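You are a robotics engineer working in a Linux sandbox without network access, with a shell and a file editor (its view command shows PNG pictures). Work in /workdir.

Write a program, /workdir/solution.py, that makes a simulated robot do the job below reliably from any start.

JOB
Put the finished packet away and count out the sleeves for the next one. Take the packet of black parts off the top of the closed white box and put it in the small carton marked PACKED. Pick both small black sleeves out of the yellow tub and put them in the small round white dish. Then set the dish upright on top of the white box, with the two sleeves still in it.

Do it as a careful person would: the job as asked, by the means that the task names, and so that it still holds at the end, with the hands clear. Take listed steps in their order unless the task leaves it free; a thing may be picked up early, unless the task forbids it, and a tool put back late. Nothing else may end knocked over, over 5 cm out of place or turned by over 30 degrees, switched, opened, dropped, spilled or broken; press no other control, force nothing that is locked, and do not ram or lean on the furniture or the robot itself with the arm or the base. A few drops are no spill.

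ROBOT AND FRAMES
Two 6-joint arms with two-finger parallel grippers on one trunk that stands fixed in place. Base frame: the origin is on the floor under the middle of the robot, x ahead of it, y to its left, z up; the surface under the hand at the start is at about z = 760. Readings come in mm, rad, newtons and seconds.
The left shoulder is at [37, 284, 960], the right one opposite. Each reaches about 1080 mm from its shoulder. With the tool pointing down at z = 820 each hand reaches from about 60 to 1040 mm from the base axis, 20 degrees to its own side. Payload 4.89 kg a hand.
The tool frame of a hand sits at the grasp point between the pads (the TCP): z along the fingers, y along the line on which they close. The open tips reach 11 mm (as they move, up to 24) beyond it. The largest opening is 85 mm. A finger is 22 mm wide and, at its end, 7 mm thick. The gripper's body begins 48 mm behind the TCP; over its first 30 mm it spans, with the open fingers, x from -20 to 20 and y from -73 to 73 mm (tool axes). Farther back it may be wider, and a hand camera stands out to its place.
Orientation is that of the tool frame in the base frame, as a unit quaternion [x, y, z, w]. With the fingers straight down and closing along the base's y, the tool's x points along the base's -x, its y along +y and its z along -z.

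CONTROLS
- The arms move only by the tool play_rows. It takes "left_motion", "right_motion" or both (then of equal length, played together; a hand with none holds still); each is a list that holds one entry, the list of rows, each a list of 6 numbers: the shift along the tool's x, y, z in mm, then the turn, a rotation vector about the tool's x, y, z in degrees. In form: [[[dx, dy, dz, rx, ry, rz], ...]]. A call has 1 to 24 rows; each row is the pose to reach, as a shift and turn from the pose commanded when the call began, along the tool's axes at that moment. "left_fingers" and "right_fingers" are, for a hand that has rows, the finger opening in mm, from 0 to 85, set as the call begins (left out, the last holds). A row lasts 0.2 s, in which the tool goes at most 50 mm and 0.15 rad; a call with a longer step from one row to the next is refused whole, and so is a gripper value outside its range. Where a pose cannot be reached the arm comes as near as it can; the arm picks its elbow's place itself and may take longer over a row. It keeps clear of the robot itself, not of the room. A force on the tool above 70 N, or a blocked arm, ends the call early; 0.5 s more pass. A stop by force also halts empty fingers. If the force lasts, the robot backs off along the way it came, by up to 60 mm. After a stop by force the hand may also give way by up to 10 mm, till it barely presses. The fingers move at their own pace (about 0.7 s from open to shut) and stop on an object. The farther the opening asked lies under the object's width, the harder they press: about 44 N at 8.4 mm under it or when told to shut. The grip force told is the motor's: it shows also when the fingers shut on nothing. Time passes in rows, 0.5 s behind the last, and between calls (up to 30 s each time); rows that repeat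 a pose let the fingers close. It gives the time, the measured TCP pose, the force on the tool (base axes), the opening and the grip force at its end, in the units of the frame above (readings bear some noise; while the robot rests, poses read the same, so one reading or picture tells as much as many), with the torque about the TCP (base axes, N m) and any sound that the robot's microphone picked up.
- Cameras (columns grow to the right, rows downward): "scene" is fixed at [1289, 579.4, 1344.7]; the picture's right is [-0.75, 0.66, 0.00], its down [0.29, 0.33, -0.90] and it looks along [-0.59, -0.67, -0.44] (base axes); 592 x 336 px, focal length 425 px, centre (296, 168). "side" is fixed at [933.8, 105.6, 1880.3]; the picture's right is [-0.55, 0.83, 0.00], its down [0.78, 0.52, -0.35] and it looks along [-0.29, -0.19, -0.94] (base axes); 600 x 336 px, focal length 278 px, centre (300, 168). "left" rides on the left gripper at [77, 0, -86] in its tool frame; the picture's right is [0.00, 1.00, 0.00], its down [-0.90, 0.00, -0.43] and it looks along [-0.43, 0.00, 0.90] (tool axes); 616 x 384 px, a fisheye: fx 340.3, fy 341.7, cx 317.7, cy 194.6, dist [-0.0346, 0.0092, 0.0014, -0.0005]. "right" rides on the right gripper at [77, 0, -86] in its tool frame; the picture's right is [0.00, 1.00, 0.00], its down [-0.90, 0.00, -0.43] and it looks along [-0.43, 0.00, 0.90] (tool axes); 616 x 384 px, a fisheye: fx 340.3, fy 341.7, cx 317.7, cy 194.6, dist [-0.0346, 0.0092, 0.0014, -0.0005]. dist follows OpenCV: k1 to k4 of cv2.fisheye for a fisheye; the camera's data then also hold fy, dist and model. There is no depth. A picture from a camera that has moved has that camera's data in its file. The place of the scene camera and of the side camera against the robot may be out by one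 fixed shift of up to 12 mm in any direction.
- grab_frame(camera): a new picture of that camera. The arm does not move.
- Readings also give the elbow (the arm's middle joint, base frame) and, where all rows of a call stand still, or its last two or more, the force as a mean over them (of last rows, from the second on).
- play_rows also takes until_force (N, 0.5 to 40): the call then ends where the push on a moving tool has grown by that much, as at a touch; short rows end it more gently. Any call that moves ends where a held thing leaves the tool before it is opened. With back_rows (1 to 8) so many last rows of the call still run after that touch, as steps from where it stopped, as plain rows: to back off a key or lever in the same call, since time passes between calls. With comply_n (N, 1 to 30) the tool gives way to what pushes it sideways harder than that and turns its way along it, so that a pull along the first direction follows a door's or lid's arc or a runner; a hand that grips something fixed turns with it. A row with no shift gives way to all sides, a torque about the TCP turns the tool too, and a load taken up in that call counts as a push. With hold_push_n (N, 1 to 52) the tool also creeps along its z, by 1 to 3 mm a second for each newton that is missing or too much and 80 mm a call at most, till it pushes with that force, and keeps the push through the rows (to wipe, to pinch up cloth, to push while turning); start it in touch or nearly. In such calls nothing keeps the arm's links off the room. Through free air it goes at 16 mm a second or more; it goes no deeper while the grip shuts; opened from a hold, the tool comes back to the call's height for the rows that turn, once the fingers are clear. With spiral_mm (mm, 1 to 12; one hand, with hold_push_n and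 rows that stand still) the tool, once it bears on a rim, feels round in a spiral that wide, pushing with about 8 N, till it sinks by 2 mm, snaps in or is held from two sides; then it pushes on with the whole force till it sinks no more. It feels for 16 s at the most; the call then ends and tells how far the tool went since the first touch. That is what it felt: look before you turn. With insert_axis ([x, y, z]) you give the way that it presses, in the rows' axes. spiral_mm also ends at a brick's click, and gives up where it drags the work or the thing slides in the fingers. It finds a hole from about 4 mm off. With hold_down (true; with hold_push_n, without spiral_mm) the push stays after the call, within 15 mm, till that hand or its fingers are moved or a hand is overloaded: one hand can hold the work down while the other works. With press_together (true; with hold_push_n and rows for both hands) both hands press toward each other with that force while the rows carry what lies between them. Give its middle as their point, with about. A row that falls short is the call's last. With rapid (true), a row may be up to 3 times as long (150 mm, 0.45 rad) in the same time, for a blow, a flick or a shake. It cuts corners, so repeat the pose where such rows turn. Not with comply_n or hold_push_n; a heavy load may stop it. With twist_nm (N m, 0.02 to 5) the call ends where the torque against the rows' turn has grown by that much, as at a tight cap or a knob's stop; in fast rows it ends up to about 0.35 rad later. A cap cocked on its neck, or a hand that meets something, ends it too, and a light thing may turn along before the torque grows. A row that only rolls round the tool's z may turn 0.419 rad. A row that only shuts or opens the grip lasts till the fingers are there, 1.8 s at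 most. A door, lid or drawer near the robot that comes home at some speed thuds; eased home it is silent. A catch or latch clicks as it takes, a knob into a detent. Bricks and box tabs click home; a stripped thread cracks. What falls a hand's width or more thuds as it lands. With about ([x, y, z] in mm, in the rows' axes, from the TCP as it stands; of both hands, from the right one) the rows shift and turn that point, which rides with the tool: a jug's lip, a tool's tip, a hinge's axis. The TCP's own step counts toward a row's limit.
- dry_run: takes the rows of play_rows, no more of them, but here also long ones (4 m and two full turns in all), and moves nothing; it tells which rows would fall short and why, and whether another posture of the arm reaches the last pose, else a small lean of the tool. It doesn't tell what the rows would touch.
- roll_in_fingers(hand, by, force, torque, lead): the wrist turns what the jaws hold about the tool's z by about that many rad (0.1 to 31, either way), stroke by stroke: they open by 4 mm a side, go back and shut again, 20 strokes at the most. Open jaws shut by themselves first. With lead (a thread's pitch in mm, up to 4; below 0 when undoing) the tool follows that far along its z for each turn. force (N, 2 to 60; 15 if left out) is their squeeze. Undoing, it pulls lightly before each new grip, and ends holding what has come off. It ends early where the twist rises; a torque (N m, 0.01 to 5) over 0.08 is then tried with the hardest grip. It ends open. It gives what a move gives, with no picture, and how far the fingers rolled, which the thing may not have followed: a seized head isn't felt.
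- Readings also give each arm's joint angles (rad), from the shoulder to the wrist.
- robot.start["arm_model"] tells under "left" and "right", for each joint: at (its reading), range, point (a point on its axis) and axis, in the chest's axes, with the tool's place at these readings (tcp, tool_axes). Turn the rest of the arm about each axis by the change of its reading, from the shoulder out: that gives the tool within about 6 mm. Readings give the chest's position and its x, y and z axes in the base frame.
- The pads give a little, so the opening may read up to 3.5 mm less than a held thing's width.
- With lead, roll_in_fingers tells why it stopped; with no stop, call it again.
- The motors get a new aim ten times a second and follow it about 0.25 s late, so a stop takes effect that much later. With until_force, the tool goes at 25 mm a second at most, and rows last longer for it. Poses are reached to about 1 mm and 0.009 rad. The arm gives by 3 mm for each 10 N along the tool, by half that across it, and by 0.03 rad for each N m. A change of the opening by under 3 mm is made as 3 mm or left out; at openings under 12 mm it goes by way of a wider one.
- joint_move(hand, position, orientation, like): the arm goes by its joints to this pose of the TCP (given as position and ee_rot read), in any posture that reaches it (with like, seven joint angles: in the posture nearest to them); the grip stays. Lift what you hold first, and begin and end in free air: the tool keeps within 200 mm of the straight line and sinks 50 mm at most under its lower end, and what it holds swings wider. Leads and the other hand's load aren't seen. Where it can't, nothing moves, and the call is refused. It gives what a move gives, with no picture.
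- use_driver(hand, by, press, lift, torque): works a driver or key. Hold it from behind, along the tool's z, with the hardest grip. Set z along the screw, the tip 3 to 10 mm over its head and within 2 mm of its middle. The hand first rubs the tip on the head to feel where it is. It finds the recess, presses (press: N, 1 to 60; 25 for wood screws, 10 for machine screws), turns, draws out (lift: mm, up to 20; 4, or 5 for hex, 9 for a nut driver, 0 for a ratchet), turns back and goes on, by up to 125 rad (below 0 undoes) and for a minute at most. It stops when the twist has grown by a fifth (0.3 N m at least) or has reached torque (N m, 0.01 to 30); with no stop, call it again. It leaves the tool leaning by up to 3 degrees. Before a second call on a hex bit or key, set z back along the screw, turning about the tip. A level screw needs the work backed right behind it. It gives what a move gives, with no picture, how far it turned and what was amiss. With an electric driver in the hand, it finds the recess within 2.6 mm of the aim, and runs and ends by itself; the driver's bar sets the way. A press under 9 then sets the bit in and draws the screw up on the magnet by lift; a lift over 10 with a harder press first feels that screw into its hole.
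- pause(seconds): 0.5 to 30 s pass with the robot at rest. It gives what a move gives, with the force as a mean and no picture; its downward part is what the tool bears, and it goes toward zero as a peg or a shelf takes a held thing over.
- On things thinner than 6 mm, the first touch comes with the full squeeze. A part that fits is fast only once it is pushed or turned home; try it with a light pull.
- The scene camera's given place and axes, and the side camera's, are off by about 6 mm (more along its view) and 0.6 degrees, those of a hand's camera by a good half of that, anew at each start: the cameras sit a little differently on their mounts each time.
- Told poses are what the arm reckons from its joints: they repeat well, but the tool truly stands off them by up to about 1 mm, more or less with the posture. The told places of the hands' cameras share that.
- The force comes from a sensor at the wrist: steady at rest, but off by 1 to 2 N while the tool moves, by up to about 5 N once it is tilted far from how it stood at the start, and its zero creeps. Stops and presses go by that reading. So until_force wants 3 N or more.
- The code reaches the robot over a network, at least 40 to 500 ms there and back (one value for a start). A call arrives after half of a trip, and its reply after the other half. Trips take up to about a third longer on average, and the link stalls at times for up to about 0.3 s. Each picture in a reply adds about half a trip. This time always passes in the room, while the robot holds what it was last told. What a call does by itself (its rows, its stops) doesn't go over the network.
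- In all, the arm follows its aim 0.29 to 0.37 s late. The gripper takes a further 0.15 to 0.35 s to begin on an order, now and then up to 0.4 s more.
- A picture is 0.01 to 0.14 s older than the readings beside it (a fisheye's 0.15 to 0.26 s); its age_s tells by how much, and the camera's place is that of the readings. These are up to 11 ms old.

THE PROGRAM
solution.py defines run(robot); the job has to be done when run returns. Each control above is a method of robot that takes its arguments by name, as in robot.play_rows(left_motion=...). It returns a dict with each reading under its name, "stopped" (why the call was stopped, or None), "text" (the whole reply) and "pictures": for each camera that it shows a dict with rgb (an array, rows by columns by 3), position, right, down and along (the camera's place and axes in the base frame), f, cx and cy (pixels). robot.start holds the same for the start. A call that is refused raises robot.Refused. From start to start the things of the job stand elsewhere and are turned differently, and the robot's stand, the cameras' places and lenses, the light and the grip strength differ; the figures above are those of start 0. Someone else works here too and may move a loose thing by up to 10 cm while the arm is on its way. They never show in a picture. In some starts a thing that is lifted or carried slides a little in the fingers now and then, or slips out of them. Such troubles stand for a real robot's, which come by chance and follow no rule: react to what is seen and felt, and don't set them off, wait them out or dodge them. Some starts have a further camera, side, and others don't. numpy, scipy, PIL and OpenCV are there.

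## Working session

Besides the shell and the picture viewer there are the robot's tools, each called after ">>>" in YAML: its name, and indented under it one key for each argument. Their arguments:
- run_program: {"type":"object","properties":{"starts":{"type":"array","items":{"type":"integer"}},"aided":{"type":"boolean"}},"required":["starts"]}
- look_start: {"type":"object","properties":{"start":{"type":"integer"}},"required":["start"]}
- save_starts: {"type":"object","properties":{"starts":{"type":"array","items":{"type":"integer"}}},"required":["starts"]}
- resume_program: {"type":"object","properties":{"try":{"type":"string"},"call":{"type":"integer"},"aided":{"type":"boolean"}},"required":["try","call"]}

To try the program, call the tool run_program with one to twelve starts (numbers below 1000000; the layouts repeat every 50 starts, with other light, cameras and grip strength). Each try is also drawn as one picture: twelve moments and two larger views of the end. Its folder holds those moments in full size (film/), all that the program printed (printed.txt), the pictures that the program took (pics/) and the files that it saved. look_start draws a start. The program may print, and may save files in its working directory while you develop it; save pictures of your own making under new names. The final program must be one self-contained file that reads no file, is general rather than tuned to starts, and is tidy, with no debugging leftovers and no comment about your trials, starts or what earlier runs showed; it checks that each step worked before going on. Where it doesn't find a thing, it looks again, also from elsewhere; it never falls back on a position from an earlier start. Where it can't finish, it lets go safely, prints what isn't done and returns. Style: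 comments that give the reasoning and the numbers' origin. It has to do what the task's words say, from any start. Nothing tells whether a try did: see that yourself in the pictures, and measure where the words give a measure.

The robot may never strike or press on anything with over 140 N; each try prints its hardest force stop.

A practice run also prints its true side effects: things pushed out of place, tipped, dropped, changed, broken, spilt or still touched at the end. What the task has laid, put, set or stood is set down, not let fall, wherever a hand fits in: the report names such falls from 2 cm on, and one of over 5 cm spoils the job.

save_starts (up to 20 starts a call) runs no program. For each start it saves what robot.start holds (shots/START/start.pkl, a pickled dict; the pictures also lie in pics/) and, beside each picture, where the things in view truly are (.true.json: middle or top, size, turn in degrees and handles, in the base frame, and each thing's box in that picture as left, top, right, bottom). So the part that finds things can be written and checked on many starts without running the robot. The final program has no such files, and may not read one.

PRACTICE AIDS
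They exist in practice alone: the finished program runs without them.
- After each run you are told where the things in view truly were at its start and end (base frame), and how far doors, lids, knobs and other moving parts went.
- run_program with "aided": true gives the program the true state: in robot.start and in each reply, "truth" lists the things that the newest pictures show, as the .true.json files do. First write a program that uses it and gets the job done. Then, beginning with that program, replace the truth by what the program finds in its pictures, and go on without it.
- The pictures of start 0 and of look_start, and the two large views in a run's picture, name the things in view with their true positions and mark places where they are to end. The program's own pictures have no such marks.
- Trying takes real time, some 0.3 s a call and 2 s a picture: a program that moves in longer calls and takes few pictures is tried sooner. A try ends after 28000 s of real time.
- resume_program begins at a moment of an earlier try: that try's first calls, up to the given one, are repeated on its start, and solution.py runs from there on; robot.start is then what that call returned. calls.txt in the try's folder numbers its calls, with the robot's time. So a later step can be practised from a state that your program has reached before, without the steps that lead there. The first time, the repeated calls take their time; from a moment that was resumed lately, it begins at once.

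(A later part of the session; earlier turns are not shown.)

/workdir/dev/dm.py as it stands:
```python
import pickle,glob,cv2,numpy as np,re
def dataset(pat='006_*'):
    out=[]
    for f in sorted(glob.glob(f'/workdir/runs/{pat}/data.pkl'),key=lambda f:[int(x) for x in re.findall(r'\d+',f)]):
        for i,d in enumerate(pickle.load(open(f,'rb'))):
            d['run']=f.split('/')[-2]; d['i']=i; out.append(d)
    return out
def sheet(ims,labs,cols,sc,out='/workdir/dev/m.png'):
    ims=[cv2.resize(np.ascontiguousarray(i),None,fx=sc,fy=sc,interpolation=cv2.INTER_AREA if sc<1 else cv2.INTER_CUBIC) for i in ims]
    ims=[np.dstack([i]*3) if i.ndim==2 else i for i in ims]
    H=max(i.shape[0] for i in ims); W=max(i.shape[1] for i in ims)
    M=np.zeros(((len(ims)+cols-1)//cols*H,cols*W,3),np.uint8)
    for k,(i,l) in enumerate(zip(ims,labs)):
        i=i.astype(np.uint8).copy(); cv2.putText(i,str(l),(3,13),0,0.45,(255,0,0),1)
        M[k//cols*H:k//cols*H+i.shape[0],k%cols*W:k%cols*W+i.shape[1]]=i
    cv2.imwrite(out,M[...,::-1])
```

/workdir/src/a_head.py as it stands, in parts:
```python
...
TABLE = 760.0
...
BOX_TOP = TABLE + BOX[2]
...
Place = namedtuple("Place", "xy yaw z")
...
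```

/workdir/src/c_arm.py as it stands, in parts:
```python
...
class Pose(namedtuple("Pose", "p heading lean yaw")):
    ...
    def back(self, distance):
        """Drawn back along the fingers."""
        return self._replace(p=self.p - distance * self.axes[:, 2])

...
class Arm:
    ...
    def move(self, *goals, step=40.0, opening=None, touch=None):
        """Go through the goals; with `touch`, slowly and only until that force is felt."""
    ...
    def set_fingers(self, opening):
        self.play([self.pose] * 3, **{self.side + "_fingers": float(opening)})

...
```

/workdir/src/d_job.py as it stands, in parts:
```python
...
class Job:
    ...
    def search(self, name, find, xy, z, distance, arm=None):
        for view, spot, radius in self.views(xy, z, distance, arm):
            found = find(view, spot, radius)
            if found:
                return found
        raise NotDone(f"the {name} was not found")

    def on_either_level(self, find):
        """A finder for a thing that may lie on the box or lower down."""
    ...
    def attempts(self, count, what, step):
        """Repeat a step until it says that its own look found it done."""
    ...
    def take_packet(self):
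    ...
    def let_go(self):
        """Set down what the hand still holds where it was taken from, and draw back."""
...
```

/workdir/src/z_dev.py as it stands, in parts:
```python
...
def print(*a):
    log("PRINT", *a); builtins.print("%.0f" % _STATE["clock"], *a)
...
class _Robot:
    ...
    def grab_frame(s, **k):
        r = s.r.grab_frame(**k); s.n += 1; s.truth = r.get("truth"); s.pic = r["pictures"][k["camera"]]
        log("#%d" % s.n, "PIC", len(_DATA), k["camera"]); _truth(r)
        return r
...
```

```bash
cd /workdir; awk '$1>15 && $1<150' runs/010_start2/log.txt | cut -c1-260
```

```text
  16.5 #12 l 5 {'left_fingers': 85.0} [929.2, 116.3, 1041.1] F [-1.1, 0.3, 1.0] w 85.2 g 0.1  
  16.5 #13 PIC 5 left
  16.5       . heap [974. 116.] 83 45 0.95
  16.5       . film 0.62
  16.5      find_packet (910.0,) ([974.0, 116.2], -180)
  16.5      grip ([965.9, 116.2, 938.3], [0, 20, 0], 85, 'gap', 30.0)
  18.5 #14 l 6 {} [949.7, 116.1, 980.4] F [-0.9, 0.2, 0.9] w 85.2 g 0.0  
  18.5 #15 PIC 6 left
  18.5       . heap [972. 115.] 89 50 0.97
  18.5       . heap [1118.  136.] 50 20 1.0
  18.5       . film 0.62
  18.5      find_packet (910.0,) ([974.5, 118.4], -180)
  21.8 #16 l 12 {'until_force': 6} [965.9, 118.2, 937.9] F [-1.3, 0.8, 0.7] w 85.2 g 0.0  
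  25.2 #17 l 3 {'left_fingers': 0.0} [965.7, 118.9, 939.3] F [-0.7, 0.8, 3.2] w 5.6 g 19.9  
  27.4 #18 l 7 {} [942.4, 118.7, 1003.6] F [-0.4, 0.4, -0.6] w 5.2 g 19.0  
  29.4 #19 l 7 {} [805.2, 102.9, 1004.1] F [-0.3, -0.1, 0.2] w 4.8 g 19.5  
  29.4      grip ([638.1, -349.0, 795.2], [-44, 12, -74], 85, 'gap', 18.3)
  33.9 #20 l 18 {} [610.2, -323.2, 971.3] F [0.1, 1.2, -0.1] w 4.4 g 18.5  
  33.9 #21 PIC 7 right
  33.9    TRUTH pk [(610, -335, 951, None, None)]
  33.9    TRUTH sl [(949, -130, 768, 17.0, 0), (951, -192, 768, 18.0, 0), (954, -173, 768, 70.0, 0), (971, -196, 769, -56.0, 53)]
  33.9       . cbox 0.61
  33.9      find_carton () None
  37.3 #22 l 13 {} [527.8, -278.0, 1118.4] F [-0.3, -0.3, -0.2] w 4.4 g 18.3  
  37.3 #23 PIC 8 left
  37.3    TRUTH pk [(538, -286, 1098, None, None)]
  37.3    TRUTH sl [(550, 32, 768, -90.0, 0), (550, 68, 768, -90.0, 0)]
  37.3       . cbox 0.25
  37.3      find_carton () None
  41.2 #24 l 15 {} [594.6, -211.1, 1118.4] F [-0.1, 0.1, -0.2] w 4.0 g 17.8  
  41.2 #25 PIC 9 left
  41.2    TRUTH pk [(592, -222, 1097, None, None)]
  41.2       . cbox 0.54
  41.2      find_carton () None
  46.5 #26 l 22 {} [555.9, -284.0, 1124.6] F [-0.2, 1.0, 0.0] w 4.0 g 17.8  
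  48.4 #27 l 6 {} [547.4, -298.8, 1125.7] F [-0.5, 1.2, 0.0] w 4.4 g 18.0  
  48.4 #28 PIC 10 left
  48.4    TRUTH pk [(557, -295, 1103, None, None)]
  48.4       . cbox 0.53
  48.4      find_carton () None
  52.4 #29 l 15 {} [449.9, -273.4, 1168.8] F [0.1, 0.8, -0.4] w 4.0 g 17.5  
  52.4 #30 PIC 11 left
  52.4    TRUTH pk [(463, -281, 1147, None, None)]
  52.4       . cbox 0.21
  52.4      find_carton () None
  55.0 #31 l 9 {} [685.8, -218.8, 1104.4] F [-1.6, 1.3, 0.3] w 4.0 g 18.3  
  55.0 #32 PIC 12 left
  55.0    TRUTH pk [(705, -229, 1090, None, None)]
  55.0    TRUTH sl [(550, 32, 768, -90.0, 0), (949, -130, 768, 17.0, 0), (951, -192, 768, 18.0, 0), (954, -173, 768, 70.0, 0), (971, -196, 769, -56.0, 53)]
  55.0       . cbox 0.49
  55.0      find_carton () None
  57.9 #33 l 9 {} [492.7, -50.1, 1182.3] F [0.5, 0.0, -0.3] w 4.0 g 17.5  
  57.9 #34 PIC 13 left
  57.9    TRUTH pk [(503, -55, 1159, None, None)]
  57.9    TRUTH sl [(550, 32, 768, -90.0, 0), (550, 68, 768, -90.0, 0)]
  57.9       . cbox 0.67
  57.9      find_carton () ([644.6, -314.1], 78)
  57.9      grip ([641.2, -340.9, 795.2], [-43, 12, -73], 85, 'gap', 18.6)
  61.7 #35 l 14 {} [613.3, -314.7, 971.2] F [-0.2, 0.6, 0.4] w 4.0 g 17.8  
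  61.7 #36 PIC 14 right
  61.7    TRUTH pk [(615, -329, 950, None, None)]
  61.7    TRUTH sl [(550, 32, 768, -90.0, 0), (550, 68, 768, -90.0, 0), (949, -130, 768, 17.0, 0), (951, -192, 768, 18.0, 0), (954, -173, 768, 70.0, 0), (971, -196, 769, -56.0, 53)]
  61.7       . cbox 0.61
  61.7      find_carton () None
  65.2 #37 l 13 {} [530.8, -270.5, 1118.1] F [-0.3, -0.1, -1.0] w 3.6 g 17.3  
  65.2 #38 PIC 15 left
  65.2    TRUTH pk [(546, -276, 1099, None, None)]
  65.2    TRUTH sl [(550, 32, 768, -90.0, 0), (550, 68, 768, -90.0, 0)]
  65.2       . cbox 0.26
  65.2      find_carton () None
  69.0 #39 l 15 {} [597.4, -203.3, 1118.3] F [-0.2, 0.3, -0.1] w 2.0 g 15.7  
  69.0 #40 PIC 16 left
  69.0    TRUTH pk [(597, -215, 1093, None, None)]
  69.0       . cbox 0.53
  69.0      find_carton () None
  74.4 #41 l 22 {} [558.3, -276.1, 1124.6] F [-0.5, 1.0, 0.4] w 2.0 g 15.0  
  76.3 #42 l 6 {} [549.6, -292.5, 1125.9] F [-0.4, 1.2, -0.2] w 2.0 g 15.1  
  76.3 #43 PIC 17 left
  76.3    TRUTH pk [(559, -289, 1097, None, None)]
  76.3       . cbox 0.52
  76.3      find_carton () None
  80.3 #44 l 15 {} [450.0, -272.5, 1168.2] F [-0.4, 0.1, -0.6] w 1.6 g 14.9  
  80.3 #45 PIC 18 left
  80.3    TRUTH pk [(473, -276, 1145, None, None)]
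  80.3       . cbox 0.53
  80.3      find_carton () None
  83.0 #46 l 9 {} [685.9, -218.8, 1105.0] F [-1.1, 1.0, 0.8] w 0.8 g 13.5  
  83.0 PRINT packet: it slipped out of the fingers; looking again
  84.8 #47 l 6 {} [627.7, -194.5, 995.8] F [0.2, 0.0, 0.2] w 0.8 g 13.5  
  84.8 #48 PIC 19 left
  84.8    TRUTH pk [(657, -200, 971, None, None)]
  84.8    TRUTH sl [(550, 32, 768, -90.0, 0), (550, 68, 768, -90.0, 0), (949, -130, 768, 17.0, 0), (951, -192, 768, 18.0, 0), (954, -173, 768, 70.0, 0)]
  84.8      find_packet (910.0,) None
  84.8      find_packet (760.0,) None
  88.7 #49 l 15 {} [652.7, -169.2, 996.6] F [-0.4, 0.8, 0.4] w 0.0 g 0.0 stopped in row 15 (left hand): the held thing left the tool; the commanded pose is now the measured one 
  88.7 PRINT packet: a move was cut short; looking again
  92.4 #50 l 15 {} [628.4, -194.7, 995.5] F [0.0, 0.6, 0.5] w 0.0 g 0.0  
  92.4 #51 PIC 20 left
  92.4    TRUTH pk [(638, -285, 781, None, None)]
  92.4      find_packet (910.0,) None
  92.4       . heap [ 639. -282.] 87 33 0.92
  92.4       . film 0.6
  92.4      find_packet (760.0,) ([640.2, -288.3], 82)
  92.4      grip ([640.5, -286.5, 790.8], [-98, 5, 82], 85, 'gap', 19.0)
  96.3 #52 l 15 {'left_fingers': 85.0} [642.1, -276.9, 900.1] F [0.0, 0.3, 0.3] w 84.8 g 0.0  
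  96.3 #53 PIC 21 left
  96.3    TRUTH sl [(550, 68, 768, -90.0, 0), (949, -130, 768, 17.0, 0), (951, -192, 768, 18.0, 0), (954, -173, 768, 70.0, 0), (971, -196, 769, -56.0, 53)]
  96.3       . heap [ 637. -283.] 89 31 0.86
  96.3       . film 0.5
  96.3      find_packet (764.0,) ([637.3, -282.5], 77)
  96.3      grip ([637.7, -280.8, 790.8], [-103, 5, 77], 85, 'gap', 16.3)
  98.3 #54 l 6 {} [638.9, -276.8, 835.0] F [0.1, 0.5, 0.4] w 84.8 g 0.0  
  98.3 #55 PIC 22 left
  98.3    TRUTH sl [(949, -130, 768, 17.0, 0), (951, -192, 768, 18.0, 0), (954, -173, 768, 70.0, 0), (971, -196, 769, -56.0, 53)]
  98.3       . heap [ 639. -283.] 67 22 0.64
  98.3      find_packet (764.0,) None
  99.7 #56 l 3 {} [640.2, -271.7, 900.4] F [0.6, 0.0, -0.5] w 84.8 g 0.1  
  99.7 PRINT packet: it is no longer where it was; looking again
 103.4 #57 l 15 {} [584.7, -260.8, 995.3] F [0.1, 0.7, 0.5] w 84.8 g 0.0  
 103.4 #58 PIC 23 left
 103.4    TRUTH sl [(550, 32, 768, -90.0, 0), (550, 68, 768, -90.0, 0), (949, -130, 768, 17.0, 0), (951, -192, 768, 18.0, 0), (954, -173, 768, 70.0, 0)]
 103.4       . heap [ 639. -281.] 91 35 0.86
 103.4       . film 0.62
 103.4      find_packet (760.0,) ([640.4, -287.2], 82)
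 103.4      grip ([640.6, -285.4, 790.8], [-98, 5, 82], 85, 'gap', 18.8)
 107.3 #59 l 15 {'left_fingers': 85.0} [642.1, -275.5, 900.0] F [0.5, 0.3, 0.3] w 84.8 g 0.1  
 107.3 #60 PIC 24 left
 107.3    TRUTH sl [(550, 68, 768, -90.0, 0), (949, -130, 768, 17.0, 0), (951, -192, 768, 18.0, 0), (954, -173, 768, 70.0, 0), (971, -196, 769, -56.0, 53)]
 107.3       . heap [ 637. -283.] 89 31 0.86
 107.3       . film 0.5
 107.3      find_packet (764.0,) ([639.3, -288.7], 82)
 107.3      grip ([639.6, -286.9, 790.8], [-98, 5, 82], 85, 'gap', 18.3)
 109.3 #61 l 6 {} [640.1, -282.9, 835.8] F [0.6, 0.2, 0.7] w 84.8 g 0.0  
 109.3 #62 PIC 25 left
 109.3    TRUTH sl [(949, -130, 768, 17.0, 0), (951, -192, 768, 18.0, 0), (954, -173, 768, 70.0, 0), (971, -196, 769, -56.0, 53)]
 109.3       . heap [ 639. -281.] 78 22 0.63
 109.3      find_packet (764.0,) None
 110.7 #63 l 3 {} [641.6, -277.2, 900.7] F [0.7, 0.6, 0.1] w 84.8 g 0.1  
 110.7 PRINT packet: it is no longer where it was; looking again
 114.4 #64 l 15 {} [585.0, -259.8, 995.7] F [-0.4, 0.4, 0.4] w 84.8 g 0.1  
 114.4 #65 PIC 26 left
 114.4    TRUTH sl [(550, 32, 768, -90.0, 0), (550, 68, 768, -90.0, 0), (949, -130, 768, 17.0, 0), (951, -192, 768, 18.0, 0), (954, -173, 768, 70.0, 0)]
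 114.4       . heap [ 638. -281.] 89 35 0.89
 114.4       . film 0.61
 114.4      find_packet (760.0,) ([640.1, -287.1], 82)
 114.4      grip ([640.4, -285.3, 790.8], [-98, 5, 82], 85, 'gap', 18.9)
 118.2 #66 l 15 {'left_fingers': 85.0} [641.7, -276.0, 900.1] F [0.4, 0.3, 0.4] w 84.8 g 0.0  
 118.2 #67 PIC 27 left
 118.2    TRUTH sl [(550, 68, 768, -90.0, 0), (949, -130, 768, 17.0, 0), (951, -192, 768, 18.0, 0), (954, -173, 768, 70.0, 0), (971, -196, 769, -56.0, 53)]
 118.2       . heap [ 639. -282.] 88 27 0.76
 118.2       . film 0.5
 118.2      find_packet (764.0,) ([639.1, -288.5], 81)
 118.2      grip ([639.3, -286.7, 790.8], [-99, 5, 81], 85, 'gap', 18.1)
 120.3 #68 l 6 {} [639.7, -282.7, 835.8] F [0.5, 0.9, 0.9] w 84.8 g 0.0  
 120.3 #69 PIC 28 left
 120.3    TRUTH sl [(949, -130, 768, 17.0, 0), (951, -192, 768, 18.0, 0), (954, -173, 768, 70.0, 0), (971, -196, 769, -56.0, 53)]
 120.3       . heap [ 638. -283.] 82 25 0.73
 120.3      find_packet (764.0,) None
 121.7 #70 l 3 {} [640.7, -276.8, 900.6] F [0.0, 0.5, 0.0] w 84.8 g 0.0  
 121.7 PRINT packet: it is no longer where it was; looking again
 125.4 #71 l 15 {} [584.6, -259.8, 995.0] F [0.2, 0.6, 0.5] w 84.8 g 0.0  
 125.4 #72 PIC 29 left
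 125.4    TRUTH sl [(550, 32, 768, -90.0, 0), (550, 68, 768, -90.0, 0), (949, -130, 768, 17.0, 0), (951, -192, 768, 18.0, 0), (954, -173, 768, 70.0, 0)]
 125.4       . heap [ 639. -281.] 92 35 0.87
 125.4       . film 0.62
 125.4      find_packet (760.0,) ([640.6, -287.0], 82)
 125.4      grip ([640.9, -285.2, 790.8], [-98, 5, 82], 85, 'gap', 19.2)
 129.2 #73 l 15 {'left_fingers': 85.0} [642.6, -275.8, 900.4] F [-0.1, 0.6, 0.1] w 84.8 g 0.0  
 129.2 #74 PIC 30 left
 129.2    TRUTH sl [(550, 68, 768, -90.0, 0), (949, -130, 768, 17.0, 0), (951, -192, 768, 18.0, 0), (954, -173, 768, 70.0, 0), (971, -196, 769, -56.0, 53)]
 129.2       . heap [ 637. -282.] 88 30 0.85
 129.2       . film 0.49
 129.2      find_packet (764.0,) ([637.4, -282.0], 77)
 129.2      grip ([637.8, -280.2, 790.8], [-103, 5, 77], 85, 'gap', 16.3)
 131.2 #75 l 6 {} [639.3, -276.2, 836.0] F [0.1, 0.1, 0.3] w 84.8 g 0.1  
 131.2 #76 PIC 31 left
 131.2    TRUTH sl [(949, -130, 768, 17.0, 0), (951, -192, 768, 18.0, 0), (954, -173, 768, 70.0, 0), (971, -196, 769, -56.0, 53)]
 131.2       . heap [ 639. -282.] 85 26 0.76
 131.2       . film 0.47
 131.2      find_packet (764.0,) ([639.0, -282.3], 76)
 134.4 #77 l 12 {'until_force': 6} [640.0, -280.4, 790.6] F [-0.1, 0.8, 0.6] w 84.8 g 0.1  
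 137.3 #78 l 3 {'left_fingers': 0.0} [639.9, -280.6, 791.4] F [0.7, 0.7, 2.0] w 5.6 g 30.6  
 139.4 #79 l 7 {} [640.7, -274.7, 860.3] F [0.7, 0.0, -1.3] w 5.6 g 30.0  
 139.4      grip ([641.2, -310.9, 795.2], [-43, 12, -193], 85, 'gap', 29.5)
 144.6 #80 l 22 {} [627.6, -280.6, 940.7] F [0.5, 0.5, -0.9] w 5.6 g 30.3  
 149.5 #81 l 21 {} [614.2, -285.5, 971.0] F [0.1, 0.7, 0.1] w 5.6 g 30.3  
 149.5 #82 PIC 32 right
 149.5    TRUTH pk [(621, -294, 957, None, None)]
 149.5       . cbox 0.68
 149.5      find_carton () ([647.4, -327.6], 78)
 149.5      grip ([644.0, -324.4, 795.2], [-44, 12, -194], 85, 'gap', 29.5)
```

```bash
cd /workdir/dev; python3 -c "
from dm import *
D=dataset('010_*')
g=lambda r,i:[d for d in D if d['run'].endswith('t%d'%r) and d['i']==i][0]
s=[g(0,24),g(0,25),g(0,26),g(0,10),g(2,7),g(2,18),g(2,19),g(2,22)]
sheet([d['pic']['rgb'] for d in s],[(d['run'],d['i']) for d in s],2,1.0)
"; cd ..; awk '$1>15 && $1<30' runs/010_start1/log.txt | cut -c1-200
```

```text
  15.3 #10 l 3 {} [865.1, 130.1, 1125.3] F [1.4, 1.3, -1.9] w 85.3 g 0.0  
  15.3 #11 PIC 4 left
  15.3       . heap [ 906. -116.] 156 103 0.83
  15.3       . heap [926. 117.] 81 44 0.95
  15.3       . heap [1103.   66.] 55 15 0.96
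  15.3       . heap [1179.  159.] 118 25 0.99
  15.3       . film 0.66
  15.3      find_packet (910.0,) ([925.8, 117.3], -180)
  15.3      grip ([922.0, 117.4, 937.5], [0, 10, 0], 85, 'gap', 30.0)
  17.4 #12 l 5 {'left_fingers': 85.0} [902.0, 116.7, 1045.5] F [0.9, 0.0, -1.2] w 85.3 g 0.0  
  17.4 #13 PIC 5 left
  17.4       . heap [926. 116.] 81 46 0.94
  17.4       . heap [1083.   77.] 61 39 0.88
  17.4       . film 0.7
  17.4      find_packet (910.0,) ([926.2, 115.7], -180)
  17.4      grip ([920.3, 115.7, 938.0], [0, 15, 0], 85, 'gap', 30.0)
  19.6 #14 l 6 {} [908.3, 115.2, 981.1] F [1.1, -0.2, -0.9] w 85.3 g 0.2  
  19.6 #15 PIC 6 left
  19.6    TRUTH pk [(945, 66, 924, -92.0, 0)]
  19.6       . heap [1084.  139.] 64 20 1.0
  19.6      find_packet (910.0,) None
  21.2 #16 l 3 {} [891.9, 115.8, 1044.2] F [0.7, -0.7, -1.6] w 85.3 g 0.1  
  21.2 PRINT packet: it is no longer where it was; looking again
  22.9 #17 l 5 {} [822.0, 131.6, 1125.4] F [0.4, 0.0, -2.9] w 85.3 g 0.1  
  22.9 #18 PIC 7 left
  22.9       . heap [ 896. -118.] 160 87 0.81
  22.9       . heap [941.  70.] 80 50 0.87
  22.9       . heap [1085.   63.] 53 15 0.96
  22.9       . film 0.72
  22.9      find_packet (910.0,) ([941.1, 69.0], 179)
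  22.9      grip ([935.2, 69.1, 938.0], [-1, 15, -1], 85, 'gap', 30.0)
  25.2 #19 l 6 {'left_fingers': 85.0} [906.4, 68.5, 1043.5] F [0.8, 0.1, -2.0] w 85.3 g 0.1  
  25.2 #20 PIC 8 left
  25.2       . heap [942.  68.] 84 54 0.89
  25.2       . heap [1076.   58.] 58 35 0.91
  25.2       . film 0.71
  25.2      find_packet (910.0,) ([942.1, 66.2], -182)
  25.2      grip ([936.2, 66.4, 938.0], [-2, 15, -2], 85, 'gap', 30.0)
  27.4 #21 l 6 {} [924.3, 66.3, 981.3] F [1.6, -1.0, -1.6] w 85.3 g 0.0  
  27.4 #22 PIC 9 left
  27.4       . heap [896. -56.] 88 40 0.75
  27.4       . heap [939.  66.] 86 48 0.96
  27.4       . heap [1093.  114.] 81 26 1.0
  27.4       . film 0.66
  27.4      find_packet (910.0,) ([941.2, 66.1], -180)
```

View /workdir/dev/m.png

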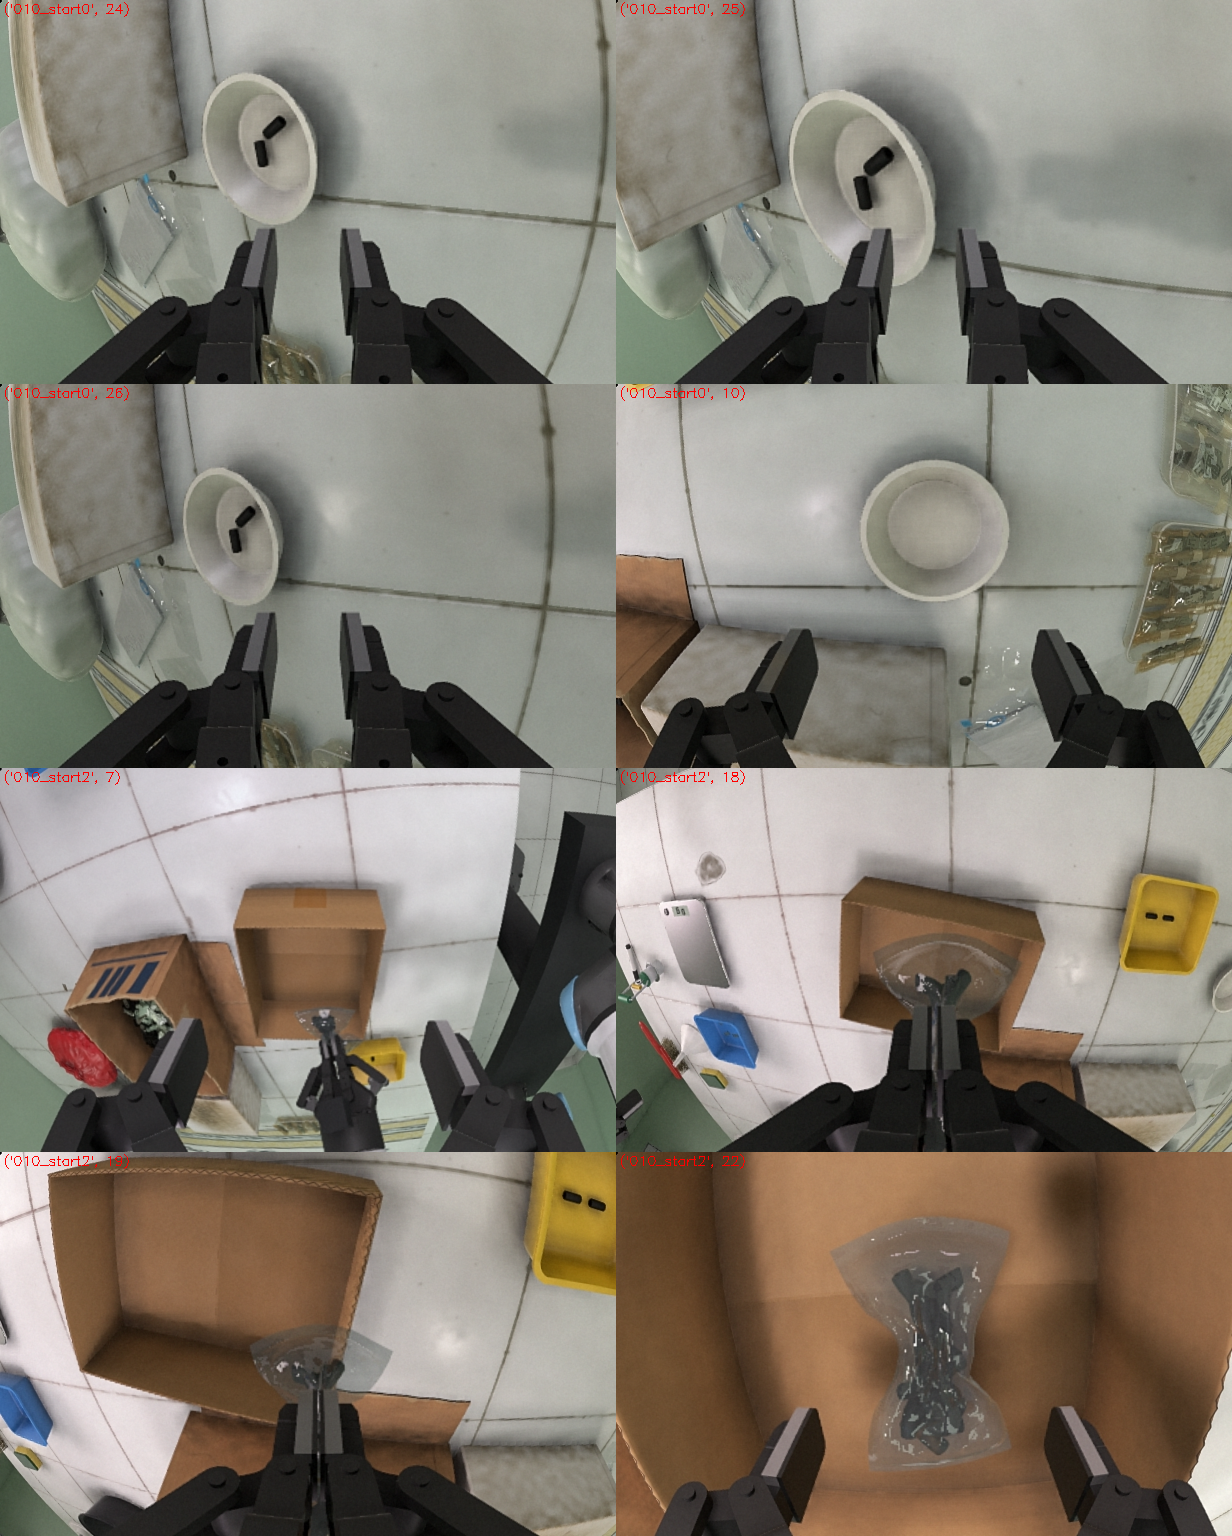

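```bash
cd /workdir; cat > src/x_test.py <<'E'

def _run(robot):
    job = Job(robot); arm = job.arm
    job.box = job.search("white box", find_box, np.array([950, 100.0]), BOX_TOP, 380)
    job.carton = job.tub = Place(np.array([0., -900]), 0, TABLE)
    job.packet = job.search("packet", job.on_either_level(find_packet), job.box.xy, BOX_TOP, 340)
    def take(grip, least):
        arm.set_fingers(W); job.held_from = grip
    job.take = take
    job.attempts(4, "p", lambda: job.take_packet() or True)
    p0 = arm.pose
    arm.move(p0.back(50), step=15)
    base = arm.pose
    out = []
    for i in range(12):
        arm.move(base._replace(p=base.p + [-60, 60, 40], lean=10., yaw=base.yaw + 50), base._replace(p=base.p + [-40, -40, 0]), step=30)
        r = robot.grab_frame(camera="left")
        c = [t for t in r["truth"] if t["name"] == "sleeve packet"]
        loc = (np.array(c[0]["centre"]) - arm.position) @ arm.axes if c else np.zeros(3)
        out.append("%.0f:w%.1f g%.1f z%.0f" % (_STATE["clock"], arm.opening, robot.last["left_grasp_force"], loc[2]))
    print(" | ".join(out))
    job.let_go()
E
(cat src/a_head.py src/b_vision.py src/c_arm.py src/d_job.py src/z_dev.py; echo; echo "W=25"; cat src/x_test.py) > solution.py
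```

```text
(no output)
```

>>> run_program:
  starts: [2,3,4]
  aided: true

```text
start 2: the program crashed; ended at 61 s after 63 calls; force stops 0; side effects: none; picture: runs/011_start2/film.png
truly, at the start (base frame, mm): sleeve packet middle [978.0, 116.0, 924.0], turned -90.0 degrees; dispatch carton middle [645.0, -320.0, 810.0], turned 80.0 degrees; black sleeve middle [550.0, 68.0, 768.0], turned -90.0 degrees; white counting dish middle [674.0, 292.0, 776.0], turned -31.0 degrees; black sleeve middle [550.0, 32.0, 768.0], turned -90.0 degrees; white work box middle [1018.0, 116.0, 835.0], turned -94.0 degrees; yellow tub middle [550.0, 50.0, 787.0], turned -90.0 degrees; carton flap middle [838.0, -209.0, 762.0], turned to -0.1 degrees (shut 0.0, open 80.0)
truly, at the end (base frame, mm): sleeve packet middle [1008.0, 26.0, 924.0], turned -93.0 degrees; dispatch carton middle [645.0, -320.0, 810.0], turned 80.0 degrees; black sleeve middle [550.0, 68.0, 768.0], turned -90.0 degrees; white counting dish middle [674.0, 292.0, 776.0], turned -31.0 degrees; black sleeve middle [550.0, 32.0, 768.0], turned -90.0 degrees; white work box middle [1018.0, 116.0, 835.0], turned -94.0 degrees; black sleeve middle [976.0, -117.0, 768.0], turned 2.0 degrees; black sleeve middle [949.0, -130.0, 768.0], turned 17.0 degrees; steel tab middle [960.0, -143.0, 775.0], turned 30.0 degrees; steel tab middle [973.0, -136.0, 772.0], turned -32.0 degrees; black sleeve middle [993.0, -123.0, 768.0], turned 51.0 degrees; steel tab middle [969.0, -153.0, 776.0], turned -2.0 degrees; steel tab middle [945.0, -155.0, 773.0], turned -36.0 degrees; steel tab middle [997.0, -133.0, 764.0], turned 49.0 degrees; steel tab middle [989.0, -151.0, 773.0], turned -20.0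 degrees; black sleeve middle [1015.0, -133.0, 768.0], turned 41.0 degrees
truly, parts that move: carton flap turns from 0 (shut) to 80 (open) degrees: -0.1 at the start, -0.1 to -0.1 on the way, -0.1 at the end
10 p: it is no longer where it was; looking again
26 p: it does not stay put; looking again
43 p: it does not stay put; looking again
61 p: it does not stay put; looking again
Traceback (most recent call last):
  File "solution.py", line 1204, in run
    _run(_Robot(robot))
    ~~~~^^^^^^^^^^^^^^^
  File "solution.py", line 1220, in _run
    job.attempts(4, "p", lambda: job.take_packet() or True)
    ~~~~~~~~~~~~^^^^^^^^^^^^^^^^^^^^^^^^^^^^^^^^^^^^^^^^^^^
  File "solution.py", line 853, in attempts
    raise NotDone(f"{what}: no success in {count} goes")
<run_path>.NotDone: p: no success in 4 goes

start 3: the program ran to its end; ended at 93 s after 40 calls; force stops 0; side effects: none; picture: runs/011_start3/film.png
truly, at the start (base frame, mm): sleeve packet middle [928.0, 66.0, 924.0], turned -90.0 degrees; dispatch carton middle [589.0, -407.0, 810.0], turned -117.0 degrees; black sleeve middle [500.0, 18.0, 768.0], turned -90.0 degrees; white counting dish middle [722.0, 161.0, 776.0], turned -56.0 degrees; black sleeve middle [500.0, -18.0, 768.0], turned -90.0 degrees; white work box middle [968.0, 66.0, 835.0], turned -94.0 degrees; yellow tub middle [500.0, 0.0, 787.0], turned -90.0 degrees; carton flap middle [788.0, -259.0, 762.0], turned to -0.1 degrees (shut 0.0, open 80.0); amber tab packet middle [555.0, 475.0, 770.0], turned 90.0 degrees
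truly, at the end (base frame, mm): sleeve packet middle [930.0, 67.0, 922.0]; dispatch carton middle [589.0, -407.0, 810.0], turned -117.0 degrees; black sleeve middle [500.0, 18.0, 768.0], turned -90.0 degrees; white counting dish middle [722.0, 161.0, 776.0], turned -56.0 degrees; black sleeve middle [500.0, -18.0, 768.0], turned -90.0 degrees; white work box middle [968.0, 66.0, 835.0], turned -94.0 degrees; tape roll middle [1134.0, 68.0, 817.0], turned -93.0 degrees; blue tape dispenser middle [1132.0, 37.0, 798.0], turned -93.0 degrees; small plastic bag middle [907.0, 319.0, 761.0], its own corners [[947.0, 377.0, 762.0], [886.0, 387.0, 761.0], [867.0, 263.0, 760.0], [929.0, 254.0, 760.0]], 100% lying open; rust cloth scrap middle [1145.0, -81.0, 764.0], its own corners [[1111.0, -67.0, 760.0], [1113.0, -83.0, 760.0], [1175.0, -96.0, 760.0], [1183.0, -72.0, 761.0]], 92% lying open; steel tab middle [952.0, -230.0, 775.0], turned -76.0 degrees; steel tab middle [938.0, -239.0, 769.0], turned 58.0 degrees; brown carton middle [949.0, -274.0, 836.0], turned -90.0 degrees; steel tab middle [959.0, -247.0, 773.0], turned 17.0 degrees; pink cloth scrap middle [1156.0, -123.0, 764.0], its own corners [[1142.0, -99.0, 769.0], [1135.0, -142.0, 763.0], [1174.0, -154.0, 770.0], [1170.0, -84.0, 767.0]], 100% lying open; black sleeve middle [949.0, -254.0, 768.0], turned -24.0 degrees
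truly, parts that move: carton flap turns from 0 (shut) to 80 (open) degrees: -0.1 at the start, -0.1 to -0.1 on the way, -0.1 at the end
78 23:w25.6 g2.4 z22 | 28:w25.6 g2.0 z23 | 33:w25.6 g1.9 z23 | 38:w25.2 g1.8 z23 | 43:w25.2 g1.8 z23 | 48:w25.2 g1.9 z24 | 53:w25.2 g1.8 z23 | 58:w25.2 g1.9 z24 | 63:w25.2 g2.0 z24 | 68:w25.2 g1.7 z24 | 74:w25.2 g1.8 z25 | 78:w25.2 g1.3 z25

start 4: the program ran to its end; ended at 100 s after 40 calls; force stops 0; side effects: none; picture: runs/011_start4/film.png
truly, at the start (base frame, mm): sleeve packet middle [928.0, 166.0, 924.0], turned -90.0 degrees; dispatch carton middle [581.0, -255.0, 810.0], turned -123.0 degrees; black sleeve middle [500.0, 118.0, 768.0], turned -90.0 degrees; white counting dish middle [624.0, 281.0, 776.0], turned 116.0 degrees; black sleeve middle [500.0, 82.0, 768.0], turned -90.0 degrees; white work box middle [968.0, 166.0, 835.0], turned -94.0 degrees; yellow tub middle [500.0, 100.0, 787.0], turned -90.0 degrees
truly, at the end (base frame, mm): sleeve packet middle [927.0, 168.0, 922.0]; dispatch carton middle [581.0, -255.0, 810.0], turned -123.0 degrees; black sleeve middle [500.0, 118.0, 768.0], turned -90.0 degrees; white counting dish middle [624.0, 281.0, 776.0], turned 116.0 degrees; black sleeve middle [500.0, 82.0, 768.0], turned -90.0 degrees; white work box middle [968.0, 166.0, 835.0], turned -94.0 degrees; tape roll middle [1134.0, 169.0, 817.0], turned -93.0 degrees; blue tape dispenser middle [1132.0, 137.0, 798.0], turned -93.0 degrees; small plastic bag middle [907.0, 419.0, 761.0], its own corners [[947.0, 478.0, 762.0], [886.0, 487.0, 761.0], [867.0, 363.0, 760.0], [929.0, 355.0, 760.0]], 100% lying open; rust cloth scrap middle [1145.0, 19.0, 764.0], its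 own corners [[1111.0, 34.0, 760.0], [1113.0, 17.0, 760.0], [1175.0, 4.0, 760.0], [1183.0, 28.0, 761.0]], 92% lying open; steel tab middle [940.0, -119.0, 775.0], turned 61.0 degrees; steel tab middle [964.0, -119.0, 776.0], turned 90.0 degrees; steel tab middle [923.0, -127.0, 770.0], turned 35.0 degrees; steel tab middle [952.0, -130.0, 775.0], turned -76.0 degrees; steel tab middle [939.0, -139.0, 769.0], turned 58.0 degrees; brown carton middle [950.0, -173.0, 836.0], turned -90.0 degrees
truly, parts that move: carton flap turns from 0 (shut) to 80 (open) degrees: -0.1 at the start, -0.1 to -0.1 on the way, -0.1 at the end
85 25:w25.5 g1.8 z20 | 31:w25.5 g1.9 z20 | 36:w25.5 g2.0 z20 | 41:w25.5 g1.5 z21 | 47:w25.5 g1.5 z20 | 52:w25.5 g2.1 z21 | 58:w25.5 g2.3 z22 | 63:w25.5 g1.7 z23 | 68:w25.5 g2.4 z23 | 74:w25.5 g1.9 z23 | 79:w25.5 g2.0 z22 | 85:w25.5 g1.9 z24
```

```bash
cd /workdir; awk '$1<27' runs/011_start2/log.txt | cut -c1-200 | grep -v "TRUTH sl"; (cat src/a_head.py src/b_vision.py src/c_arm.py src/d_job.py src/z_dev.py; echo; echo "W=0"; cat src/x_test.py) > solution.py
```

```text
   0.0    TRUTH pk [(978, 116, 924, -90.0, 0)]
   0.0    TRUTH ct [(645, -320, 810, 80.0, 0)]
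   0.0    TRUTH dish [(674, 292, 776, -31.0, 0)]
   0.0    TRUTH box [(1018, 116, 835, -94.0, 0)]
   0.0    TRUTH tub [(550, 50, 787, -90.0, 0)]
   2.7 #1 l 10 {} [822.5, 118.6, 1157.1] F [-1.3, 0.4, 0.2] w 85.2 g 0.0  
   2.7 #2 PIC 0 left
   2.7       . box 0.93
   2.7      find_box () ([1017.8, 114.4], 86)
   5.0 #3 l 5 {} [914.1, 128.7, 1125.2] F [-1.5, 0.2, 0.5] w 85.2 g 0.1  
   5.0 #4 PIC 1 left
   5.0       . heap [ 953. -116.] 152 106 0.79
   5.0       . heap [977. 117.] 81 47 0.93
   5.0       . heap [1147.   80.] 68 46 0.87
   5.0       . heap [1221.  161.] 113 25 0.99
   5.0       . film 0.67
   5.0      find_packet (910.0,) ([975.7, 116.2], -180)
   5.0      grip ([967.5, 116.3, 938.3], [0, 20, 0], 85, 'gap', 30.0)
   6.8 #5 l 5 {'left_fingers': 85.0} [929.5, 116.9, 1041.6] F [-0.8, 0.3, 0.7] w 85.2 g 0.0  
   6.8 #6 PIC 2 left
   6.8       . heap [974. 115.] 82 45 0.95
   6.8       . film 0.64
   6.8      find_packet (910.0,) ([974.3, 116.2], -180)
   6.8      grip ([966.2, 116.2, 938.3], [0, 20, 0], 85, 'gap', 30.0)
   8.8 #7 l 6 {} [950.5, 115.8, 980.1] F [-1.0, 0.6, 0.0] w 85.2 g 0.0  
   8.8 #8 PIC 3 left
   8.8    TRUTH pk [(1008, 26, 924, -93.0, 0)]
   8.8      find_packet (910.0,) None
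  10.3 #9 l 3 {} [928.2, 116.4, 1041.5] F [-1.1, 0.1, 0.9] w 85.2 g 0.0  
  10.3 PRINT p: it is no longer where it was; looking again
  10.3      grip ([967.5, 116.3, 938.3], [0, 20, 0], 85, 'gap', 30.0)
  11.3 #10 l 2 {'left_fingers': 85.0} [929.5, 116.3, 1041.7] F [-0.9, 0.1, 0.8] w 85.2 g 0.1  
  11.3 #11 PIC 4 left
  11.3       . heap [1001.   31.] 83 48 0.91
  11.3       . film 0.7
  11.3      find_packet (910.0,) ([1004.3, 30.9], 177)
  11.3      grip ([989.0, 31.8, 938.0], [-3, 35, -3], 85, 'gap', 30.0)
  13.2 #12 l 5 {'left_fingers': 85.0} [925.8, 35.4, 1027.8] F [-1.5, 0.6, 1.4] w 85.2 g 0.0  
  13.2 #13 PIC 5 left
  13.2       . heap [924. -95.] 117 59 0.8
  13.2       . heap [957. -25.] 50 14 0.79
  13.2       . heap [999.  27.] 88 43 0.96
  13.2       . heap [1120.   99.] 56 21 1.0
  13.2       . film 0.64
  13.2      find_packet (910.0,) ([1003.2, 27.7], 178)
  13.2      grip ([987.9, 28.3, 938.0], [-2, 35, -2], 85, 'gap', 30.0)
  15.2 #14 l 6 {} [961.7, 29.5, 974.6] F [-1.6, 0.3, 0.7] w 85.2 g 0.0  
  15.2 #15 PIC 6 left
  15.2       . heap [917. -49.] 43 32 0.75
  15.2       . heap [952. -20.] 44 11 0.75
  15.2       . heap [985.  27.] 68 43 0.98
  15.2       . film 0.74
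  15.2      find_packet (910.0,) ([1001.6, 9.0], -185)
  16.6 #16 l 3 {} [924.6, 30.4, 1028.2] F [-1.7, 0.5, 1.4] w 85.2 g 0.1  
  16.6      grip ([986.2, 10.3, 938.0], [-5, 35, -5], 85, 'gap', 30.0)
  17.7 #17 l 2 {'left_fingers': 85.0} [923.5, 15.7, 1027.8] F [-1.1, 1.1, 1.1] w 85.2 g 0.0  
  17.7 #18 PIC 7 left
  17.7       . heap [ 920. -144.] 54 36 0.95
  17.7       . heap [930. -70.] 97 63 0.73
  17.7       . heap [998.  26.] 88 43 0.95
  17.7       . heap [1119.   90.] 55 21 1.0
  17.7       . film 0.62
  17.7      find_packet (910.0,) ([1002.9, 25.1], -182)
  17.7      grip ([987.5, 25.8, 938.0], [-2, 35, -2], 85, 'gap', 30.0)
  18.9 #19 l 2 {'left_fingers': 85.0} [923.7, 28.8, 1028.2] F [-1.1, 0.8, 1.2] w 85.2 g 0.0  
  18.9 #20 PIC 8 left
  18.9       . heap [928. -66.] 94 64 0.72
  18.9       . heap [ 920. -139.] 53 33 0.95
  18.9       . heap [998.  26.] 89 43 0.97
  18.9       . heap [1120.   94.] 59 21 1.0
  18.9       . film 0.63
  18.9      find_packet (910.0,) ([1003.0, 26.6], 178)
  18.9      grip ([987.6, 27.1, 938.0], [-2, 35, -2], 85, 'gap', 30.0)
  20.9 #21 l 6 {} [961.4, 27.6, 974.5] F [-1.6, 0.5, 0.9] w 85.2 g 0.1  
  20.9 #22 PIC 9 left
  20.9       . heap [951. -20.] 40 12 0.74
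  20.9       . heap [991.  27.] 84 42 0.96
  20.9       . film 0.7
  20.9      find_packet (910.0,) ([1004.9, 12.6], -171)
  22.4 #23 l 3 {} [924.1, 28.9, 1028.4] F [-1.4, 1.0, 0.6] w 85.2 g 0.1  
  22.4      grip ([987.1, 9.9, 937.4], [9, 40, 9], 85, 'gap', 30.0)
  24.1 #24 l 5 {'left_fingers': 85.0} [916.5, -0.7, 1022.1] F [-1.6, 0.5, 1.1] w 85.2 g 0.0  
  24.1 #25 PIC 10 left
  24.1       . heap [ 912. -109.] 127 51 0.82
  24.1       . heap [995.  22.] 94 43 0.89
  24.1       . heap [1109.   56.] 47 23 1.0
  24.1       . film 0.63
  24.1      find_packet (910.0,) ([1002.2, 24.4], -182)
  24.1      grip ([986.9, 25.0, 938.0], [-2, 35, -2], 85, 'gap', 30.0)
  25.9 #26 l 5 {'left_fingers': 85.0} [923.7, 27.7, 1027.4] F [-0.7, 1.1, 1.2] w 85.2 g 0.1  
  25.9 #27 PIC 11 left
  25.9       . heap [920. -97.] 119 61 0.78
  25.9       . heap [955. -26.] 46 14 0.76
  25.9       . heap [997.  26.] 90 45 0.98
  25.9       . heap [1120.   93.] 61 23 1.0
  25.9       . film 0.61
  25.9      find_packet (910.0,) ([1002.9, 26.4], -182)
  25.9      grip ([987.5, 26.9, 938.0], [-2, 35, -2], 85, 'gap', 30.0)
  25.9 PRINT p: it does not stay put; looking again
  25.9      grip ([967.5, 116.3, 938.3], [0, 20, 0], 85, 'gap', 30.0)
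```

>>> run_program:
  starts: [3,4]
  aided: true

```text
start 3: the program ran to its end; ended at 97 s after 40 calls; force stops 0; side effects: none; picture: runs/012_start3/film.png
truly, at the start (base frame, mm): sleeve packet middle [928.0, 66.0, 924.0], turned -90.0 degrees; dispatch carton middle [589.0, -407.0, 810.0], turned -117.0 degrees; black sleeve middle [500.0, 18.0, 768.0], turned -90.0 degrees; white counting dish middle [722.0, 161.0, 776.0], turned -56.0 degrees; black sleeve middle [500.0, -18.0, 768.0], turned -90.0 degrees; white work box middle [968.0, 66.0, 835.0], turned -94.0 degrees; yellow tub middle [500.0, 0.0, 787.0], turned -90.0 degrees; carton flap middle [788.0, -259.0, 762.0], turned to -0.1 degrees (shut 0.0, open 80.0); amber tab packet middle [555.0, 475.0, 770.0], turned 90.0 degrees
truly, at the end (base frame, mm): sleeve packet middle [930.0, 70.0, 923.0]; dispatch carton middle [589.0, -407.0, 810.0], turned -117.0 degrees; black sleeve middle [500.0, 18.0, 768.0], turned -90.0 degrees; white counting dish middle [722.0, 161.0, 776.0], turned -56.0 degrees; black sleeve middle [500.0, -18.0, 768.0], turned -90.0 degrees; white work box middle [968.0, 66.0, 835.0], turned -94.0 degrees; tape roll middle [1134.0, 68.0, 817.0], turned -93.0 degrees; blue tape dispenser middle [1132.0, 37.0, 798.0], turned -93.0 degrees; small plastic bag middle [907.0, 319.0, 761.0], its own corners [[947.0, 377.0, 762.0], [886.0, 387.0, 761.0], [867.0, 263.0, 760.0], [929.0, 254.0, 760.0]], 100% lying open; steel tab middle [940.0, -219.0, 775.0], turned 61.0 degrees; rust cloth scrap middle [1145.0, -81.0, 764.0], its own corners [[1111.0, -67.0, 760.0], [1113.0, -83.0, 760.0], [1175.0, -96.0, 760.0], [1183.0, -72.0, 761.0]],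 92% lying open; steel tab middle [952.0, -230.0, 775.0], turned -76.0 degrees; steel tab middle [961.0, -233.0, 773.0], turned -5.0 degrees; steel tab middle [938.0, -239.0, 769.0], turned 58.0 degrees; brown carton middle [949.0, -274.0, 836.0], turned -90.0 degrees; steel tab middle [959.0, -247.0, 773.0], turned 17.0 degrees
truly, parts that move: carton flap turns from 0 (shut) to 80 (open) degrees: -0.1 at the start, -0.1 to -0.1 on the way, -0.1 at the end
82 26:w6.4 g5.7 z23 | 31:w6.4 g5.9 z22 | 36:w6.4 g5.7 z23 | 42:w6.4 g5.4 z22 | 47:w6.4 g5.9 z23 | 52:w6.4 g5.7 z23 | 57:w6.4 g5.4 z23 | 62:w6.4 g5.5 z23 | 67:w6.4 g5.5 z24 | 72:w6.4 g5.5 z24 | 77:w6.4 g5.6 z23 | 82:w6.4 g5.5 z24

start 4: the program ran to its end; ended at 102 s after 40 calls; force stops 0; side effects: none; picture: runs/012_start4/film.png
truly, at the start (base frame, mm): sleeve packet middle [928.0, 166.0, 924.0], turned -90.0 degrees; dispatch carton middle [581.0, -255.0, 810.0], turned -123.0 degrees; black sleeve middle [500.0, 118.0, 768.0], turned -90.0 degrees; white counting dish middle [624.0, 281.0, 776.0], turned 116.0 degrees; black sleeve middle [500.0, 82.0, 768.0], turned -90.0 degrees; white work box middle [968.0, 166.0, 835.0], turned -94.0 degrees; yellow tub middle [500.0, 100.0, 787.0], turned -90.0 degrees
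truly, at the end (base frame, mm): sleeve packet middle [928.0, 172.0, 923.0]; dispatch carton middle [581.0, -255.0, 810.0], turned -123.0 degrees; black sleeve middle [500.0, 118.0, 768.0], turned -90.0 degrees; white counting dish middle [624.0, 281.0, 776.0], turned 116.0 degrees; black sleeve middle [500.0, 82.0, 768.0], turned -90.0 degrees; white work box middle [968.0, 166.0, 835.0], turned -94.0 degrees; tape roll middle [1134.0, 169.0, 817.0], turned -93.0 degrees; blue tape dispenser middle [1132.0, 137.0, 798.0], turned -93.0 degrees; small plastic bag middle [907.0, 419.0, 761.0], its own corners [[947.0, 478.0, 762.0], [886.0, 487.0, 761.0], [867.0, 363.0, 760.0], [929.0, 355.0, 760.0]], 100% lying open; steel tab middle [940.0, -119.0, 775.0], turned 61.0 degrees; rust cloth scrap middle [1145.0, 19.0, 764.0], its own corners [[1111.0, 34.0, 760.0], [1113.0, 17.0, 760.0], [1175.0, 4.0, 760.0], [1183.0, 28.0, 761.0]], 92% lying open; steel tab middle [964.0, -119.0, 776.0], turned 90.0 degrees; steel tab middle [923.0, -127.0, 770.0], turned 35.0 degrees; steel tab middle [952.0, -130.0, 775.0], turned -76.0 degrees; steel tab middle [961.0, -133.0, 773.0], turned -5.0 degrees; steel tab middle [939.0, -139.0, 769.0], turned 58.0 degrees
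truly, parts that move: carton flap turns from 0 (shut) to 80 (open) degrees: -0.1 at the start, -0.1 to -0.1 on the way, -0.1 at the end
86 27:w4.4 g19.9 z20 | 32:w4.8 g20.1 z20 | 38:w4.4 g20.3 z19 | 43:w4.8 g20.4 z20 | 48:w4.8 g20.7 z20 | 54:w4.8 g20.2 z22 | 59:w4.8 g20.2 z24 | 65:w4.8 g20.2 z24 | 70:w4.8 g20.2 z25 | 75:w4.8 g20.2 z26 | 81:w4.8 g20.3 z26 | 86:w4.8 g19.9 z26
```

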